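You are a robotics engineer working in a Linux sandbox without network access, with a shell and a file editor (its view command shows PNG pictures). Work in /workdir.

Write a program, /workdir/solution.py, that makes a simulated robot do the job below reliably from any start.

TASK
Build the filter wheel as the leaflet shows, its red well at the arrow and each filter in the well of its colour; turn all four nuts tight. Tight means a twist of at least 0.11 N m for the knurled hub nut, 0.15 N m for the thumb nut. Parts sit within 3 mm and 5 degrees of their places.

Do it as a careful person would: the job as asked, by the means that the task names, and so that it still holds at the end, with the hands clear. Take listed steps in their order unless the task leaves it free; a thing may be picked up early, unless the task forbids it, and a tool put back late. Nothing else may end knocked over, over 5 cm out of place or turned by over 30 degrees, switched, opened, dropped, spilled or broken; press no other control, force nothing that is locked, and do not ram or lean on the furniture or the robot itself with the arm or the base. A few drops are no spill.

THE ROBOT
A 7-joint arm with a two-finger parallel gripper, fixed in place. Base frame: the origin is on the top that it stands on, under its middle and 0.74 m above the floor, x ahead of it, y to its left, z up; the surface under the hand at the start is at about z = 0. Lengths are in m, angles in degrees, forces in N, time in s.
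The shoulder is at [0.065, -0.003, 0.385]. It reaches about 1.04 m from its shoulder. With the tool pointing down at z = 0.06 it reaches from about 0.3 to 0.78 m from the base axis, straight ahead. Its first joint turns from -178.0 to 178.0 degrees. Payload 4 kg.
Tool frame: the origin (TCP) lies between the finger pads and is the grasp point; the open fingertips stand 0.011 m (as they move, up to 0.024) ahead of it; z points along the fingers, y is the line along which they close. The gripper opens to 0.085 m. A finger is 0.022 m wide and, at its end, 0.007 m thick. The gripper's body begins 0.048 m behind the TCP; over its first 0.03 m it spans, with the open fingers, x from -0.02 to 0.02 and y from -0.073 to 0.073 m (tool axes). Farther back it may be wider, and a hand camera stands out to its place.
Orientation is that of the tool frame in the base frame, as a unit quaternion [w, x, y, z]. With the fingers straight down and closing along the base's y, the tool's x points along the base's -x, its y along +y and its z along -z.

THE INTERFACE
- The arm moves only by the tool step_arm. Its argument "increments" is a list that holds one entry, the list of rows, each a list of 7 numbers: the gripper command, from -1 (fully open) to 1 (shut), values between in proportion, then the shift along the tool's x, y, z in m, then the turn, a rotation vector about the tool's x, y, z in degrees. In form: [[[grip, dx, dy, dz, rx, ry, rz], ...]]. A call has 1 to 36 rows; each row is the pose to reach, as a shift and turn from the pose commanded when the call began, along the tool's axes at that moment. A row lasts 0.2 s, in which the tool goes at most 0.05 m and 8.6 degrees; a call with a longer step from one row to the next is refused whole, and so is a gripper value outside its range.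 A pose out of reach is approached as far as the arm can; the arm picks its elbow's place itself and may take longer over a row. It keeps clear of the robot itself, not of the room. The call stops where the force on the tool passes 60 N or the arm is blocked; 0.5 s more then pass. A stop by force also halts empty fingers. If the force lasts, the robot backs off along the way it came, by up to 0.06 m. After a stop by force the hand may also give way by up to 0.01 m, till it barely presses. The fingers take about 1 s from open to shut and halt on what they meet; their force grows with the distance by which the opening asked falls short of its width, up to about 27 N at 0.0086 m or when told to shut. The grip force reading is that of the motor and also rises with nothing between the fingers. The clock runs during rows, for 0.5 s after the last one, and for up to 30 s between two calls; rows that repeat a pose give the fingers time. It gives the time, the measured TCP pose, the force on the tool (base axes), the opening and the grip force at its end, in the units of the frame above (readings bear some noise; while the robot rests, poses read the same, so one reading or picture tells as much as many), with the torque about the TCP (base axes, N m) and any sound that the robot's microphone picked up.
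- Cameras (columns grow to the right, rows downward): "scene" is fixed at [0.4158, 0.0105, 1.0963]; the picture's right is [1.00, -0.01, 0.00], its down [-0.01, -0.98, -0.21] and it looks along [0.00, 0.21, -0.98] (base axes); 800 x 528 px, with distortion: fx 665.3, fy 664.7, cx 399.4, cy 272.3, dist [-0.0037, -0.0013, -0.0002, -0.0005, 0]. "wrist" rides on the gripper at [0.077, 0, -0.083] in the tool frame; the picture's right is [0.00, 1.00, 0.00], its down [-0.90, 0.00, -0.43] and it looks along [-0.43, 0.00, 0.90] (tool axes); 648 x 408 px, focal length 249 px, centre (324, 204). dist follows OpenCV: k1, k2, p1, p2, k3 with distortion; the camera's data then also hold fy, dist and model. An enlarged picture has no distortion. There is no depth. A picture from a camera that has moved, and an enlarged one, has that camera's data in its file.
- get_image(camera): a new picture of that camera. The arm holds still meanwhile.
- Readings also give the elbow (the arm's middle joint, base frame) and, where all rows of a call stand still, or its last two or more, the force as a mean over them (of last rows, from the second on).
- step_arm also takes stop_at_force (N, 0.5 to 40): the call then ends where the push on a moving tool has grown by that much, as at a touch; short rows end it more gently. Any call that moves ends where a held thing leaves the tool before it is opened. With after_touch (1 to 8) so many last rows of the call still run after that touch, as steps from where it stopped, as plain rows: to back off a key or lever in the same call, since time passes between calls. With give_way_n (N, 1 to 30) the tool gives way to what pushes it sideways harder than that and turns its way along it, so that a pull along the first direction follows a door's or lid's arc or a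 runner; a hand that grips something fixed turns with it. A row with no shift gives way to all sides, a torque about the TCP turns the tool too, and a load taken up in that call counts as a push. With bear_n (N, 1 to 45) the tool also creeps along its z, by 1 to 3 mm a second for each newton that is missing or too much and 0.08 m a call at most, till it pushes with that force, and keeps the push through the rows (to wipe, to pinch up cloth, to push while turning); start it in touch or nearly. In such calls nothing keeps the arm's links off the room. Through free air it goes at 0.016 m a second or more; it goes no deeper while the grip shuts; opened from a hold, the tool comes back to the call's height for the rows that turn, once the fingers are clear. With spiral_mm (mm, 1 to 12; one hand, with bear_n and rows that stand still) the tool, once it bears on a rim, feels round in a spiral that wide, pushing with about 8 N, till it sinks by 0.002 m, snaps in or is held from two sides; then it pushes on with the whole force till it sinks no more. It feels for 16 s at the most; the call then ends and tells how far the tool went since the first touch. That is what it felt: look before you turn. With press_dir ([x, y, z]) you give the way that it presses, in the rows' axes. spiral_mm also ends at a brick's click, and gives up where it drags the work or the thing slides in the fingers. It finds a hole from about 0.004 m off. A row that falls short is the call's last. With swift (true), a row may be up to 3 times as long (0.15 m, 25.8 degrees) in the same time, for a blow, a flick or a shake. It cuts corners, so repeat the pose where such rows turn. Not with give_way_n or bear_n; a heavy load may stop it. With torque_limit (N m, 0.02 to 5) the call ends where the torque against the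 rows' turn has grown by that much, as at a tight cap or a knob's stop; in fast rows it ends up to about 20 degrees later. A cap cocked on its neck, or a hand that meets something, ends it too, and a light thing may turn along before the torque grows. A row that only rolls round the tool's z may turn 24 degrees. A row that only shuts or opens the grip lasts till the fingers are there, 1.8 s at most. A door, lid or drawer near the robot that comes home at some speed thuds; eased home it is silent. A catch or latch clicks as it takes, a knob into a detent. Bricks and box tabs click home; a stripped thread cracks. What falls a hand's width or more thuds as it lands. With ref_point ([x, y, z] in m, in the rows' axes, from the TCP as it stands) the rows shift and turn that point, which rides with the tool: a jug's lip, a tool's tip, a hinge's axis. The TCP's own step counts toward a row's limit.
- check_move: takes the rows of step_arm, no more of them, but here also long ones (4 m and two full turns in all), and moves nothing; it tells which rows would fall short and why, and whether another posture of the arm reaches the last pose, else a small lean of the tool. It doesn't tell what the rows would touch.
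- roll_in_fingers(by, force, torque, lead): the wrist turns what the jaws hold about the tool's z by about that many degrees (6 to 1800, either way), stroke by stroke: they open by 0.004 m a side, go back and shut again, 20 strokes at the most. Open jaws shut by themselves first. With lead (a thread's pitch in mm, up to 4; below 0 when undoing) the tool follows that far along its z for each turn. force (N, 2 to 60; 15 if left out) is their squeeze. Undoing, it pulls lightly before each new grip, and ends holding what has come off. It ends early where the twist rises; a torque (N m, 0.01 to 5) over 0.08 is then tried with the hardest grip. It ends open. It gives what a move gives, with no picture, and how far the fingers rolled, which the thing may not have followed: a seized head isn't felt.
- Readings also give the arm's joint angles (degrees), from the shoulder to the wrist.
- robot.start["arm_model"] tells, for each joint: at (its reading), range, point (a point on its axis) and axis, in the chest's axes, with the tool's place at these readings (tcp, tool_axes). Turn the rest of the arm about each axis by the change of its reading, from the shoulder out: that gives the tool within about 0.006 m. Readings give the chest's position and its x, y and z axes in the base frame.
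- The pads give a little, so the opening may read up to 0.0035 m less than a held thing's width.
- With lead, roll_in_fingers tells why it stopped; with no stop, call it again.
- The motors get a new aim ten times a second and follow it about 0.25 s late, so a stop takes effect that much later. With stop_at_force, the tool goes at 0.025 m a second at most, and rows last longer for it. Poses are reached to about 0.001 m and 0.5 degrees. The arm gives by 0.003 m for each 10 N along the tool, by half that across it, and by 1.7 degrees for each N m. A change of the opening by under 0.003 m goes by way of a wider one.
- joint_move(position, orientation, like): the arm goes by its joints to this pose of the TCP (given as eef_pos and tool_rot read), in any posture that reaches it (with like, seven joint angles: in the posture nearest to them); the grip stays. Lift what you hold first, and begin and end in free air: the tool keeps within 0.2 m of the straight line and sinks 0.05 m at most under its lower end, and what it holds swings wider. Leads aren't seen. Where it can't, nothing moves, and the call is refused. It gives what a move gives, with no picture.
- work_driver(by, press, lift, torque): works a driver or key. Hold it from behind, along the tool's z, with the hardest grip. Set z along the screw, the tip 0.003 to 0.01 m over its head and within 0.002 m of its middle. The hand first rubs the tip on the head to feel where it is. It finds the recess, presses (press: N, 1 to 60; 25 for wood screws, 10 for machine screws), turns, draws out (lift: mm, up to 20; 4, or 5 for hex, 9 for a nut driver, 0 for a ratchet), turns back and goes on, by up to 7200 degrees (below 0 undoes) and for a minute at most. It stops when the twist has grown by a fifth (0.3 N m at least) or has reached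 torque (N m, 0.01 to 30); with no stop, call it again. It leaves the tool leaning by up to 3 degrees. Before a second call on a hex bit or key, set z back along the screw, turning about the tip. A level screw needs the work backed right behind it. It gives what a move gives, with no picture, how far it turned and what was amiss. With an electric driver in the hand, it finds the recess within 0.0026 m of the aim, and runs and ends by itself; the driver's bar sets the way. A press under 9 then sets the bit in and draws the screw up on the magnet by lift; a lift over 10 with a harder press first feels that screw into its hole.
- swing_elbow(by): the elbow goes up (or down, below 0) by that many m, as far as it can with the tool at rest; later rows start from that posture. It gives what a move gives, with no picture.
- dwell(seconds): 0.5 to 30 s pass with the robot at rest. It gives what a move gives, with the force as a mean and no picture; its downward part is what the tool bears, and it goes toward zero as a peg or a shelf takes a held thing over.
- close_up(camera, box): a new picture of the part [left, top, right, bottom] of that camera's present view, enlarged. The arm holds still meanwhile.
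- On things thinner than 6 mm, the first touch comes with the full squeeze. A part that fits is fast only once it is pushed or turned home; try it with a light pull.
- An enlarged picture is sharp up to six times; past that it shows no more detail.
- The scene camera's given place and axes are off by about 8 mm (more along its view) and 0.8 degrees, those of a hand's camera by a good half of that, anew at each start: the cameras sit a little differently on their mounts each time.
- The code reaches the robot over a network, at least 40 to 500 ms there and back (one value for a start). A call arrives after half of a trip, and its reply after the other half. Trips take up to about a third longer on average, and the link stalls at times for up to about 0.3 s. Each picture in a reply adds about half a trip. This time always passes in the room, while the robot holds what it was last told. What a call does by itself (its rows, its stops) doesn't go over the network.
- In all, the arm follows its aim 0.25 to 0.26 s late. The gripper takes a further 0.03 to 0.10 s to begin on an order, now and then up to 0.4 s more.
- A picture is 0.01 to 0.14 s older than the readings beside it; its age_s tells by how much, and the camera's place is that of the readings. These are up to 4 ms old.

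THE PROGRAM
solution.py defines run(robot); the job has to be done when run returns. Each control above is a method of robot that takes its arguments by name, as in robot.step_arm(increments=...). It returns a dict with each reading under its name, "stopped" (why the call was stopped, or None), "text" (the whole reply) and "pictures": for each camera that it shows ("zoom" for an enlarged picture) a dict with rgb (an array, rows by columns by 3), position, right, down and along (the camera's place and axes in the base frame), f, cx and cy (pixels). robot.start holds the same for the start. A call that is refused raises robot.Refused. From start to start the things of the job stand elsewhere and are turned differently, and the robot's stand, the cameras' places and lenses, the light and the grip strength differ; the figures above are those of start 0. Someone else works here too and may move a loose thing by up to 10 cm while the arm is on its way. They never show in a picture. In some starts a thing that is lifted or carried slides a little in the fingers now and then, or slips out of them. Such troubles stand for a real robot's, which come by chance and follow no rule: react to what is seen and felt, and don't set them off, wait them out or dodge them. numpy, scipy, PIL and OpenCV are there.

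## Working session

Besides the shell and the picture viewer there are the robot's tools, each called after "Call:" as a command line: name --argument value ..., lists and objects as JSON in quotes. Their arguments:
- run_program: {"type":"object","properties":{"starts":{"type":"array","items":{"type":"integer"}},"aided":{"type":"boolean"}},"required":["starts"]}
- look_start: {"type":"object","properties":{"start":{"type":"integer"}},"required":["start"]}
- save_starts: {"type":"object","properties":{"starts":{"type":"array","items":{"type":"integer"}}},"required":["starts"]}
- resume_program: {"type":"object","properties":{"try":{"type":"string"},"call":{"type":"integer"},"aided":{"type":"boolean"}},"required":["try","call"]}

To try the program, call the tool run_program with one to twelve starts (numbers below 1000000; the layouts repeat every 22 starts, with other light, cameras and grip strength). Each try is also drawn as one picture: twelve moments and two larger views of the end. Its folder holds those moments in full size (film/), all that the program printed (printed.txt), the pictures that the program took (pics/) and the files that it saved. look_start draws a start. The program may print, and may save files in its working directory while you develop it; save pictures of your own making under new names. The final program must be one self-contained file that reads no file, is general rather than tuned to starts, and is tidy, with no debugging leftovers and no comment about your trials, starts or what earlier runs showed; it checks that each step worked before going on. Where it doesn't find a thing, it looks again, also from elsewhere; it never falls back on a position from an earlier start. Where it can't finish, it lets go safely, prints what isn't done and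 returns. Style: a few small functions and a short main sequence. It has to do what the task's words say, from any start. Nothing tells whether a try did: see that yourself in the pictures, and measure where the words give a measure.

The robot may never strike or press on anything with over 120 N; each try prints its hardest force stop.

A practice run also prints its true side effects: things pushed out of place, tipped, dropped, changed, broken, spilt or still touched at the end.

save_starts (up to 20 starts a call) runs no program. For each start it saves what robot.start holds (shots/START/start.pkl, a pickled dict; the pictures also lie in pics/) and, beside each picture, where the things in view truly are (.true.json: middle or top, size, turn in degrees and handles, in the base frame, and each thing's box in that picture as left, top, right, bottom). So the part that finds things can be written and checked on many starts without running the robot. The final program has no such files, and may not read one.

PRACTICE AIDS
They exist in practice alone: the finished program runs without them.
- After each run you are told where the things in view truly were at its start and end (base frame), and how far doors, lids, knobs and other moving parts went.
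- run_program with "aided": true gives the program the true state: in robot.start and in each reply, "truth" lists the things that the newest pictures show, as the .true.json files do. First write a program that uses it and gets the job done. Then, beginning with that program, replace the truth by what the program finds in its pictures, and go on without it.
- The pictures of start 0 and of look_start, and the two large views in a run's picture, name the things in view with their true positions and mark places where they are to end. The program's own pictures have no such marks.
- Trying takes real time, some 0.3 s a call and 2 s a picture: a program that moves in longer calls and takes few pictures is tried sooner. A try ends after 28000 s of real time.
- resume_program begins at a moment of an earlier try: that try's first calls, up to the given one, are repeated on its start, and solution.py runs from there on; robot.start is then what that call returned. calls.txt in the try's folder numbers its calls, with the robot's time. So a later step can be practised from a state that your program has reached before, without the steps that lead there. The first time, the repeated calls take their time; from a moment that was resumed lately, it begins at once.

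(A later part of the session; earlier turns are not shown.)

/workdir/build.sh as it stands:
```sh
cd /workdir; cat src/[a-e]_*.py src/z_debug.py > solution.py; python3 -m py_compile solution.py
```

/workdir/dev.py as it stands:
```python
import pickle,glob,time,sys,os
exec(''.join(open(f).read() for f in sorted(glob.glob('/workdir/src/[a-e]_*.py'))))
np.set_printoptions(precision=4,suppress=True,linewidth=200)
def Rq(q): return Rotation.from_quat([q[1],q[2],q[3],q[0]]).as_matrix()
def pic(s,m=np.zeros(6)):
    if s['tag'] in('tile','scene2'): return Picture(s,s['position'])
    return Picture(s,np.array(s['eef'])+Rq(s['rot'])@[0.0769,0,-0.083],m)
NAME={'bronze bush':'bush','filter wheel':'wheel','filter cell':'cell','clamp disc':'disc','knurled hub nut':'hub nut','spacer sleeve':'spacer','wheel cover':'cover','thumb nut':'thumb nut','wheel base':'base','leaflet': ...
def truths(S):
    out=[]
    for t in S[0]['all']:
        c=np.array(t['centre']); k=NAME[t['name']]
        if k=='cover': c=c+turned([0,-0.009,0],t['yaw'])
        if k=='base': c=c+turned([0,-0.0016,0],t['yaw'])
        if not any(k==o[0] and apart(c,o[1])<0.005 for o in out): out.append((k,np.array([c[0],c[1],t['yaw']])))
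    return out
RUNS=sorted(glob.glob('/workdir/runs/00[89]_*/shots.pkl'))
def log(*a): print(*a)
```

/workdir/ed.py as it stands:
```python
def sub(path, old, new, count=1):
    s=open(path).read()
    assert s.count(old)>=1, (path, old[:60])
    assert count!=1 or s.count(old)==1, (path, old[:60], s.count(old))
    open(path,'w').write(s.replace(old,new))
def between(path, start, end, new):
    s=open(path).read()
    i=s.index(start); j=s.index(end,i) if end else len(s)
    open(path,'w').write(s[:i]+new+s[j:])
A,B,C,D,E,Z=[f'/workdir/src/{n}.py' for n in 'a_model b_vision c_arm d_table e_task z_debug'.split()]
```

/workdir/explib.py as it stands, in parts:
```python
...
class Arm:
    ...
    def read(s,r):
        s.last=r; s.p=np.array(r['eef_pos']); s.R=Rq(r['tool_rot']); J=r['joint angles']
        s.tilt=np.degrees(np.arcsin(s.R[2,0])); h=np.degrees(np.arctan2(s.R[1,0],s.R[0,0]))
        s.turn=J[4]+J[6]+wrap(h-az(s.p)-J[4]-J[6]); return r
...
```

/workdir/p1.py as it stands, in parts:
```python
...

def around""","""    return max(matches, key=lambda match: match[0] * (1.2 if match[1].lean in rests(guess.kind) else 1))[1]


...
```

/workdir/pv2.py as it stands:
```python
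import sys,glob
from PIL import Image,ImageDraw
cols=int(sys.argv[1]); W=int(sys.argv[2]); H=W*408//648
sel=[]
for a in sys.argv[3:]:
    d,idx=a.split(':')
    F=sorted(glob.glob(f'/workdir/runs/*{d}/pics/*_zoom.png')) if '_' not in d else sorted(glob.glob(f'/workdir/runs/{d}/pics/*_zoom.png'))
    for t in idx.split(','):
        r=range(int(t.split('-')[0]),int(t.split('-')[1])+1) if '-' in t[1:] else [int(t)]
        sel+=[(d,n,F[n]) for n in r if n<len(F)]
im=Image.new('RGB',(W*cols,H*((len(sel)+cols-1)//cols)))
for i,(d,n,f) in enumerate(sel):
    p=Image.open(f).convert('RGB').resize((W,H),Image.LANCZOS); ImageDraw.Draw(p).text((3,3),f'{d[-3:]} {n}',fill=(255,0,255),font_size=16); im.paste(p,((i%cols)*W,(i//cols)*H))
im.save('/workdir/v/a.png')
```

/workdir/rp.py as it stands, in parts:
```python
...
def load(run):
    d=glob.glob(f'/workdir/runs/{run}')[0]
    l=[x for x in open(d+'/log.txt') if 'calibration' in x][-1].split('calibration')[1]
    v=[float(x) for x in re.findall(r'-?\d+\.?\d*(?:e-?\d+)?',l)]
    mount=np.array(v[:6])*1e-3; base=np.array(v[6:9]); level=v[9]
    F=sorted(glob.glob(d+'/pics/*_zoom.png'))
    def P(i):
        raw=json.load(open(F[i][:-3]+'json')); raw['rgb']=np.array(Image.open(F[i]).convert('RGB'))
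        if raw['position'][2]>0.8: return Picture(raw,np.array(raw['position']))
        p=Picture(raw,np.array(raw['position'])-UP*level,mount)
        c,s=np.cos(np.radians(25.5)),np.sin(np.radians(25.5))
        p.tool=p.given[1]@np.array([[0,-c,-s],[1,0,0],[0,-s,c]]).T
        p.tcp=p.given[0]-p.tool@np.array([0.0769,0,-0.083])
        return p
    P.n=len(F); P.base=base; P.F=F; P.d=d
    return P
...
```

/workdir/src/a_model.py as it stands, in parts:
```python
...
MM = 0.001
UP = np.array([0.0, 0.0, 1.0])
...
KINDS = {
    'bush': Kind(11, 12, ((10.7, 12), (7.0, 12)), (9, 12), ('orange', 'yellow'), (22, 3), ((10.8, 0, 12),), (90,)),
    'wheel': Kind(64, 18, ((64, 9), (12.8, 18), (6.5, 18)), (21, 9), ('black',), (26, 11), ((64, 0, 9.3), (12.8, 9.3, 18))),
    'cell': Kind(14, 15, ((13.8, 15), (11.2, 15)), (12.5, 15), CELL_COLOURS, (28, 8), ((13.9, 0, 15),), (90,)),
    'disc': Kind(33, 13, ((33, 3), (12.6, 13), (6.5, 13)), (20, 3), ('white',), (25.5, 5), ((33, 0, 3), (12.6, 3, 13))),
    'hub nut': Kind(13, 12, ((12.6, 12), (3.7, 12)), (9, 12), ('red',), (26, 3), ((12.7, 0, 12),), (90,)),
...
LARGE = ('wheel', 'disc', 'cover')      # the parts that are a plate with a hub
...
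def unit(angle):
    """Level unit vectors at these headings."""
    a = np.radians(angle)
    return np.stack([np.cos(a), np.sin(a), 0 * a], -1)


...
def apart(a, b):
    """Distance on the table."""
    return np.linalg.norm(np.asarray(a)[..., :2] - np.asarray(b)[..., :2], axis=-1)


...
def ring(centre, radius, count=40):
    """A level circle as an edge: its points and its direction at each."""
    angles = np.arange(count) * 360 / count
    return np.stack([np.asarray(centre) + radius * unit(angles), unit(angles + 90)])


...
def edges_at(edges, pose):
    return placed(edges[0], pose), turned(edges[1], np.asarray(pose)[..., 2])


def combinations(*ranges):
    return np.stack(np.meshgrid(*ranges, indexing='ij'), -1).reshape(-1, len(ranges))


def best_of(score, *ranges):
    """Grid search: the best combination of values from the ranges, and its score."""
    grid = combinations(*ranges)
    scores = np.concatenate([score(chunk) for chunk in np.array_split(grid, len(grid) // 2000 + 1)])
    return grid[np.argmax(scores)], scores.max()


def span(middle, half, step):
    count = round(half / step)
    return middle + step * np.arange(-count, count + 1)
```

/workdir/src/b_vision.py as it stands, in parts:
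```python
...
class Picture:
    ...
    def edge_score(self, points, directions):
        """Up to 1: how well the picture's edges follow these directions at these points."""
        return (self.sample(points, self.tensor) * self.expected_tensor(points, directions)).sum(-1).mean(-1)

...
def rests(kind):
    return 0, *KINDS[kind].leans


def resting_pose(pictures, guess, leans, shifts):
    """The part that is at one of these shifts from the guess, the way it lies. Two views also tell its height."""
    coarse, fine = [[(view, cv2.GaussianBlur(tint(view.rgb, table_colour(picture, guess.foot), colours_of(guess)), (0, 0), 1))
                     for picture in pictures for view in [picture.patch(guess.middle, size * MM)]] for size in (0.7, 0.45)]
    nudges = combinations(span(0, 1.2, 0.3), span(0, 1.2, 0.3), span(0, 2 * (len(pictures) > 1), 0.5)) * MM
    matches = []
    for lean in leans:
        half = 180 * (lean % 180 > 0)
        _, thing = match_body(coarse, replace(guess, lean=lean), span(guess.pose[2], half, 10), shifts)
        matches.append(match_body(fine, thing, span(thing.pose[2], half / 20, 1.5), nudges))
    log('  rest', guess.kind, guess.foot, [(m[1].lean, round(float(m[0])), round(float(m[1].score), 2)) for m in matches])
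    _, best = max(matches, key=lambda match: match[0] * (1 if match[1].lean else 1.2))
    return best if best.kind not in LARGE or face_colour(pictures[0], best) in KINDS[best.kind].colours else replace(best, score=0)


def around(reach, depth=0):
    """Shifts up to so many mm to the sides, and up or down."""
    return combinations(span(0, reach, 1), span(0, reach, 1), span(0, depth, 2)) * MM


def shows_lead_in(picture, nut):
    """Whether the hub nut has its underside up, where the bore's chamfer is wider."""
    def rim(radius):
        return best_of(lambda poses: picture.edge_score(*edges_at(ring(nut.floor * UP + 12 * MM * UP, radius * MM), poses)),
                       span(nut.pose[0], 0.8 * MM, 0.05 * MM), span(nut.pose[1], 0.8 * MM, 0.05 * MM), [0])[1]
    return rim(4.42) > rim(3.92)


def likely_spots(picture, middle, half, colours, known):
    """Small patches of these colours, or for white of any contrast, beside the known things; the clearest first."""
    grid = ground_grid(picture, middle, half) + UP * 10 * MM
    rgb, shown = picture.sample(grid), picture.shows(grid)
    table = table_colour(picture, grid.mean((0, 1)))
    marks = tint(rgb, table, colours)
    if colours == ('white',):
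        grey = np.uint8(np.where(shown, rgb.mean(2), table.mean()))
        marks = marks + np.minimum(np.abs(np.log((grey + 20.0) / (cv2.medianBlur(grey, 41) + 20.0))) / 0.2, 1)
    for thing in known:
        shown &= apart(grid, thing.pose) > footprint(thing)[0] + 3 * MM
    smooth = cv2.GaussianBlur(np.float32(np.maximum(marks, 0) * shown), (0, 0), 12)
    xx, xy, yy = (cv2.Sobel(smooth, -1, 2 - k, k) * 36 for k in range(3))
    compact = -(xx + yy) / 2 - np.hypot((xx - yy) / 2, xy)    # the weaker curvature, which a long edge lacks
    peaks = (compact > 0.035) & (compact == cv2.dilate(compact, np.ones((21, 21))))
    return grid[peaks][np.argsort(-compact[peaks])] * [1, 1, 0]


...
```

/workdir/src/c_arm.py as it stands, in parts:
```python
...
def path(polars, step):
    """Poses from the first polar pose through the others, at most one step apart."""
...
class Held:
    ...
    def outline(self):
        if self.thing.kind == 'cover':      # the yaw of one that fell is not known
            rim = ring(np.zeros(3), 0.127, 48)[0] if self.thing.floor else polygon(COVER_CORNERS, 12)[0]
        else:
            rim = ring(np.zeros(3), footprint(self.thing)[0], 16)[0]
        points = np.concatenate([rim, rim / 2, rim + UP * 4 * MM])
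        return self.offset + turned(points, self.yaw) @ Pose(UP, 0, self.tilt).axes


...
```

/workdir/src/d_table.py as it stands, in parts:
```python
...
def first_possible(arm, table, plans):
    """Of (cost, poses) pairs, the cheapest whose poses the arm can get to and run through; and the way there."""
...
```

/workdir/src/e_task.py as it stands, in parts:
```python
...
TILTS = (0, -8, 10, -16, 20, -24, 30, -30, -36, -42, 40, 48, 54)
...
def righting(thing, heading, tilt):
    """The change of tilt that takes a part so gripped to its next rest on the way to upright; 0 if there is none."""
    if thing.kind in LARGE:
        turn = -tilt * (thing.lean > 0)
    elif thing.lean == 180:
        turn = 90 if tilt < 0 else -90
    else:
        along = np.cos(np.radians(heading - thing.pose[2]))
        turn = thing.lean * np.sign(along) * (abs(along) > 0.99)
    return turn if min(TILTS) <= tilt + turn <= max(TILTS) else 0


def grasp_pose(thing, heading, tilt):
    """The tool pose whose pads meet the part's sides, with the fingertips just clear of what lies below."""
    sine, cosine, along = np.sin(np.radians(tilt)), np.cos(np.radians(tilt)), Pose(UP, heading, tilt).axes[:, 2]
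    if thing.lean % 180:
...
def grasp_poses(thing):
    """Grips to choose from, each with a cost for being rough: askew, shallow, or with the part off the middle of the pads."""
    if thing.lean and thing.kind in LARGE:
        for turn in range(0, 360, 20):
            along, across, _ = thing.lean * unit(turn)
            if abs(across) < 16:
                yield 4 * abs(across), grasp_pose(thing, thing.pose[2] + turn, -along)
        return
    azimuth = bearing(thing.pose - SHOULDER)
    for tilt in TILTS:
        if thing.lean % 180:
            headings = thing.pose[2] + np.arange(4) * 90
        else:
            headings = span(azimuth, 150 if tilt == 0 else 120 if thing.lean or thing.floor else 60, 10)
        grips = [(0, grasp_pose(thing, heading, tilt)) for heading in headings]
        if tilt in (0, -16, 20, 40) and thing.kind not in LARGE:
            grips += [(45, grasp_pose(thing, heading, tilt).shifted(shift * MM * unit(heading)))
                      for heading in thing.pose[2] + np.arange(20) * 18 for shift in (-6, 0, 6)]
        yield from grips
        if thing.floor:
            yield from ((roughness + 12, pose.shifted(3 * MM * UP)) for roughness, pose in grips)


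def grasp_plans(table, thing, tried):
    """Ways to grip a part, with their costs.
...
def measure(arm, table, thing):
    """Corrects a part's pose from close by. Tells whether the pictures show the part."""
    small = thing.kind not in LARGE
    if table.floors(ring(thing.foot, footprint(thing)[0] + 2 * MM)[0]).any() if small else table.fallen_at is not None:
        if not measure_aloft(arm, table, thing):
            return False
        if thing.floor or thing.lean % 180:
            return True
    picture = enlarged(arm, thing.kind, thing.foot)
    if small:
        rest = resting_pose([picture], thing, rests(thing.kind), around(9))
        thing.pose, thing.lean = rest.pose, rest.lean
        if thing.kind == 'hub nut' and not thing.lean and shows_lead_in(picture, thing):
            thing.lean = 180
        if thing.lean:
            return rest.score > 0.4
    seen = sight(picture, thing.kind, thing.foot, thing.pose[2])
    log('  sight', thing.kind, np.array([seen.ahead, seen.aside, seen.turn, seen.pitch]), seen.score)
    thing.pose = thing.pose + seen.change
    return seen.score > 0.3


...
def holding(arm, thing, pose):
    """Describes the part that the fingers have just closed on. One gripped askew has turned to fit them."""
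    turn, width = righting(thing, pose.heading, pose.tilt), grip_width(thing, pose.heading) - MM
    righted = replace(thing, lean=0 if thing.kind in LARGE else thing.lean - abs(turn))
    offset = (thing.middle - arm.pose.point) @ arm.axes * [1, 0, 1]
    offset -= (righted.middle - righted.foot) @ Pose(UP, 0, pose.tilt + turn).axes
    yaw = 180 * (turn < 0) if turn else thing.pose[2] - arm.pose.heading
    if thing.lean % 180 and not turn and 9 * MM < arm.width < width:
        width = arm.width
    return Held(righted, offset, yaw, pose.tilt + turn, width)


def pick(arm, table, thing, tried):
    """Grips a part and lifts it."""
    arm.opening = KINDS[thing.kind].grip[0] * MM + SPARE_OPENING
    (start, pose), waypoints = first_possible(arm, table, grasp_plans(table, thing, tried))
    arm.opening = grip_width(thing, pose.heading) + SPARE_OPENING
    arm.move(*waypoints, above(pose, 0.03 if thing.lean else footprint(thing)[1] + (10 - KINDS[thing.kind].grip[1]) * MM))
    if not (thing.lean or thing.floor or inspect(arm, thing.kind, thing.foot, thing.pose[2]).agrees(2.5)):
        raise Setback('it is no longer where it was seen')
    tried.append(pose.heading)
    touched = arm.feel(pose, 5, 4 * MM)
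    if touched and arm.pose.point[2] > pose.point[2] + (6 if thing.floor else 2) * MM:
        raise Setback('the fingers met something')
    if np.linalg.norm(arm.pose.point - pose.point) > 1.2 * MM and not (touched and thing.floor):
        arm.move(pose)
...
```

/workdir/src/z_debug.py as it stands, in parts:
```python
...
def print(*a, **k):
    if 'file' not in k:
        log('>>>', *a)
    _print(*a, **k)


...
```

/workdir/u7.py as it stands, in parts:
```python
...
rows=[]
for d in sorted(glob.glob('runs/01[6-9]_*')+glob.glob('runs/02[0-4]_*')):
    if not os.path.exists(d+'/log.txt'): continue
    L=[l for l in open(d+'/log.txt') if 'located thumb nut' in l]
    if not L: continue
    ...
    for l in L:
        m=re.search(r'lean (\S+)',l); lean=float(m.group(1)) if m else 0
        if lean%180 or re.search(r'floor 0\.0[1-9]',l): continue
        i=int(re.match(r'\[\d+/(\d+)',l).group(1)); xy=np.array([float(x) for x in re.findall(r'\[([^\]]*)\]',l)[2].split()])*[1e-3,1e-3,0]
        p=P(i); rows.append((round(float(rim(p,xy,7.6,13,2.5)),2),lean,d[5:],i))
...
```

```bash
cd /workdir && sed -i "s/if 'calibration' in x\]/if '] calibration' in x or x.startswith('calibration')]/" rp.py && cat > /tmp/e1.py <<'EOF'
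from ed import *
sub(B, "key=lambda match: match[0] * (1 if match[1].lean else 1.2))", "key=lambda match: match[0] * (1.2 if match[1].lean in rests(guess.kind) else 1))")
between(B, "def shows_lead_in(", "def likely_spots(", '''def is_inverted(picture, nut):
    """Whether a nut has its underside up: the hub nut then shows the wider chamfer of its bore, a thumb nut its stem."""
    def rim(radius, reach):
        edge = ring(UP * KINDS[nut.kind].height * MM, radius * MM)
        return best_of(lambda poses: picture.edge_score(*edges_at(edge, poses)),
                       *(span(middle, reach * MM, 0.05 * MM) for middle in nut.pose[:2]), [0])[1]
    return rim(4.42, 0.8) > rim(3.92, 0.8) if nut.kind == 'hub nut' else rim(7.6, 2.5) > 0.39


''')
sub(E, """        thing.pose, thing.lean = rest.pose, rest.lean
        if thing.kind == 'hub nut' and not thing.lean and shows_lead_in(picture, thing):
            thing.lean = 180
""", """        if 'nut' in thing.kind and rest.lean % 180 == 0:
            rest = resting_pose([picture], rest, [180 * int(is_inverted(picture, rest))], around(3))
        thing.pose, thing.lean = rest.pose, rest.lean
""")
sub(C, "points = np.concatenate([rim, rim / 2, rim + UP * 4 * MM])", "points = np.concatenate([rim * share for share in np.linspace(1, 0.2, 5 if self.thing.kind in LARGE else 2)] + [rim + UP * 4 * MM])")
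EOF
python3 /tmp/e1.py; python3 u7.py 2>&1 | cut -c1-1500; python3 pv2.py 3 500 020_start100:82 024_start241:109,119
```

```text
217
[(0.59, 0, '016_start114', 174), (0.6, 0, '016_start108', 174), (0.6, 0, '016_start108', 235), (0.6, 0, '016_start109', 223), (0.6, 0, '016_start114', 207), (0.6, 0, '016_start114', 242), (0.61, 0, '016_start108', 184), (0.61, 0, '016_start108', 225), (0.61, 0, '016_start114', 164), (0.61, 0, '016_start114', 220), (0.61, 0.0, '024_start241', 129), (0.62, 0, '016_start108', 240), (0.62, 0, '016_start109', 228), (0.62, 0, '016_start114', 197), (0.62, 0.0, '024_start241', 153), (0.62, 180.0, '017_start208', 111), (0.63, 0, '016_start108', 199), (0.63, 0, '016_start114', 215), (0.63, 0, '016_start114', 234), (0.63, 0.0, '024_start241', 119), (0.63, 180.0, '017_start204', 93), (0.64, 0, '016_start114', 182), (0.64, 0, '016_start114', 228), (0.65, 0, '016_start107', 133), (0.65, 0, '016_start114', 252), (0.65, 0.0, '024_start241', 134), (0.67, 0, '016_start109', 176), (0.67, 0.0, '024_start241', 163), (0.68, 0.0, '024_start241', 139), (0.68, 0.0, '024_start241', 158), (0.69, 180.0, '017_start208', 99), (0.73, 0, '016_start107', 129), (0.87, 0, '016_start108', 162), (0.94, 180.0, '017_start202', 103)]
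[]
[(0.3, '016105', 160), (0.3, '016105', 181), (0.3, '017200', 59), (0.3, '017202', 116), (0.3, '021225', 189), (0.3, '021230', 192), (0.31, '016104', 149), (0.31, '021221', 158), (0.31, '021225', 172), (0.32, '017200', 68), (0.33, '017203', 60), (0.33, '017212', 55), (0.33, '021221', 155), (0.44, '020100', 82), (0.47, '016102', 210), (0.48, '016102', 172), (0.48, '016102', 180), (0.49, '016102', 190), (0.5, '016102', 164), (0.5, '016102', 195), (0.5, '016102', 200), (0.51, '016102', 220), (0.52, '016108', 166), (0.52, '016109', 202), (0.53, '016109', 208), (0.55, '016107', 143), (0.56, '016109', 194), (0.56, '016109', 241), (0.56, '024241', 109), (0.57, '016108', 210), (0.57, '016109', 249), (0.58, '016107', 148), (0.58, '016109', 184), (0.58, '016109', 233), (0.58, '016109', 259), (0.58, '016114', 187), (0.58, '024241', 147), (0.59, '016108', 194), (0.59, '016108', 205), (0.59, '016108', 215), (0.59, '016109', 218)]
109 [(3.9, 0.62), (4.4, 0.87), (7.0, 0.36), (7.2, 0.39), (7.4, 0.46), (7.6, 0.56), (7.8, 0.66), (8.0, 0.94), (8.2, 0.69)]
119 [(3.9, 0.63), (4.4, 0.84), (7.0, 0.51), (7.2, 0.43), (7.4, 0.66), (7.6, 0.64), (7.8, 0.81), (8.0, 0.84), (8.2, 0.68)]
79 [(3.9, 0.76), (4.4, 0.31), (7.0, 0.21), (7.2, 0.27), (7.4, 0.28), (7.6, 0.25), (7.8, 0.21), (8.0, 0.2), (8.2, 0.2)]
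87 [(3.9, 0.98), (4.4, 0.3), (7.0, 0.2), (7.2, 0.24), (7.4, 0.28), (7.6, 0.28), (7.8, 0.22), (8.0, 0.2), (8.2, 0.21)]
```

View /workdir/v/a.png

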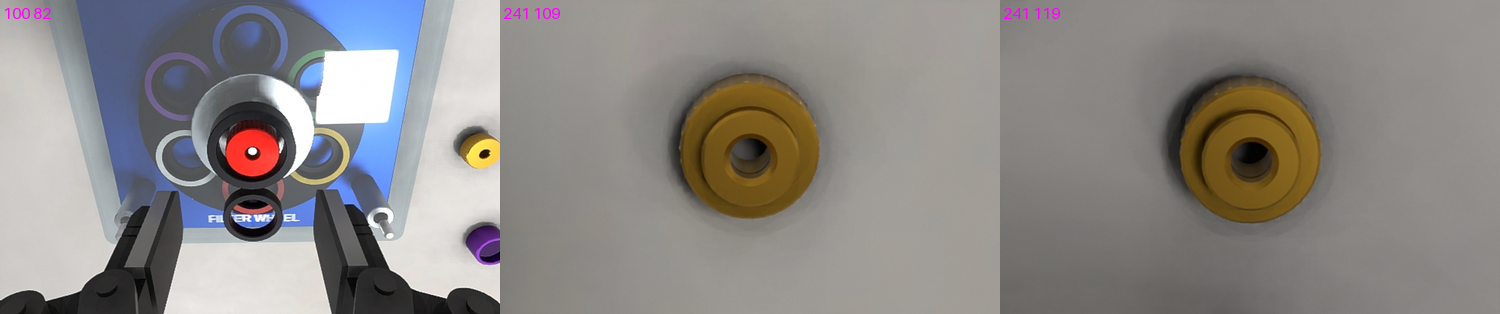

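```bash
cd /workdir && cat > u8.py <<'EOF'
exec(open('rp.py').read())
log=lambda *a:None
def rim(picture,nut,radius,z,reach=1.5):
    return best_of(lambda poses: picture.edge_score(*edges_at(ring(UP*z*MM, radius * MM), poses)),
                       span(nut[0], reach * MM, 0.1 * MM), span(nut[1], reach * MM, 0.1 * MM), [0])[1]
rows=[]
for d in sorted(glob.glob('runs/01[6-9]_*')+glob.glob('runs/02[0-4]_*')):
    if not os.path.exists(d+'/log.txt') or '020_' in d: continue
    L=[l for l in open(d+'/log.txt') if 'located thumb nut' in l]
    if not L: continue
    try: P=load(os.path.basename(d))
    except Exception as e: continue
    for l in L:
        m=re.search(r'lean (\S+)',l); lean=float(m.group(1)) if m else 0
        if lean%180 or re.search(r'floor 0\.0[1-9]',l): continue
        i=int(re.match(r'\[\d+/(\d+)',l).group(1)); xy=np.array([float(x) for x in re.findall(r'\[([^\]]*)\]',l)[2].split()])*[1e-3,1e-3,0]
        p=P(i); rows.append([rim(p,xy,7.6,13,2.5),rim(p,xy,8.0,13,2.5),rim(p,xy,4.42,13,2.5)-rim(p,xy,3.92,13,2.5),rim(p,xy,4.42,13,.8)-rim(p,xy,3.92,13,.8)])
R=np.array(rows); inv=R[:,0]>0.4
for k in range(4): print(k,'upright',np.percentile(R[~inv,k],[0,5,50,95,100]),'inverted',np.percentile(R[inv,k],[0,5,50,95,100]))
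EOF
python3 u8.py
```

```text
0 upright [0.1529 0.2259 0.2669 0.3025 0.3325] inverted [0.4703 0.4858 0.603  0.6942 0.9386]
1 upright [0.1729 0.1966 0.2176 0.2991 0.3404] inverted [0.6482 0.7308 0.8213 0.9272 0.9386]
2 upright [-0.7865 -0.7246 -0.5798 -0.4039 -0.327 ] inverted [-0.0025  0.0452  0.1478  0.2865  0.3954]
3 upright [-0.7964 -0.6902 -0.2134  0.0285  0.1063] inverted [-0.3134 -0.218   0.102   0.2361  0.3954]
```

```bash
cd /workdir && cat > /tmp/e2.py <<'EOF'
from ed import *
sub(B, "else rim(7.6, 2.5) > 0.39", "else rim(8, 2.5) > 0.5")
sub(B, "span(middle, reach * MM, 0.05 * MM) for middle", "span(middle, reach * MM, reach / 20 * MM) for middle")
sub(E, """    if thing.kind in LARGE:
        turn = -tilt * (thing.lean > 0)
    elif thing.lean == 180:
        turn = 90 if tilt < 0 else -90
    else:
        along = np.cos(np.radians(heading - thing.pose[2]))
        turn = thing.lean * np.sign(along) * (abs(along) > 0.99)
""", """    along = np.cos(np.radians(heading - thing.pose[2]))
    if thing.kind in LARGE:
        turn = thing.lean * along
    elif thing.lean == 180:
        turn = 90 if tilt < 0 else -90
    else:
        turn = thing.lean * np.sign(along) * (abs(along) > 0.99)
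""")
sub(E, """        for turn in range(0, 360, 20):
            along, across, _ = thing.lean * unit(turn)
            if abs(across) < 16:
                yield 4 * abs(across), grasp_pose(thing, thing.pose[2] + turn, -along)
""", """        for turn, tilt in combinations(range(0, 360, 20), TILTS):
            askew = apart(thing.lean * unit(turn), [-tilt, 0])
            if askew < 28:
                yield 4 * askew, grasp_pose(thing, thing.pose[2] + turn, tilt)
""")
sub(E, """    (start, pose), waypoints = first_possible(arm, table, grasp_plans(table, thing, tried))
""", """    (start, pose), waypoints = first_possible(arm, table, grasp_plans(table, thing, tried))
    table.fallen_at = thing.foot    # should the grip fail, the part may not be resting flat
""")
sub(E, "yaw = 180 * (turn < 0) if turn else thing.pose[2] - arm.pose.heading", "yaw = 180 * (turn < 0) if turn else thing.pose[2] - arm.pose.heading")
EOF
python3 /tmp/e2.py; sh build.sh; grep -n "fallen_at" src/*.py
```

```text
src/d_table.py:50:        self.fallen_at = None   # where the part that is to be fitted has left the hand
src/d_table.py:251:    if large and table.fallen_at is None:
src/d_table.py:253:    middle = (table.fallen_at if large else table.base) * [1, 1, 0]
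src/e_task.py:118:    if table.floors(ring(thing.foot, footprint(thing)[0] + 2 * MM)[0]).any() if small else table.fallen_at is not None:
src/e_task.py:222:    table.fallen_at = thing.foot    # should the grip fail, the part may not be resting flat
src/e_task.py:245:    table.fallen_at = None
src/e_task.py:421:    arm.held, table.fallen_at = None, table.place(step)
src/e_task.py:456:            table.fallen_at = arm.foot()
src/e_task.py:471:            if step.kind in CLAMPS and table.fallen_at is None:
src/e_task.py:476:            table.fallen_at, table.misses = None, []
```

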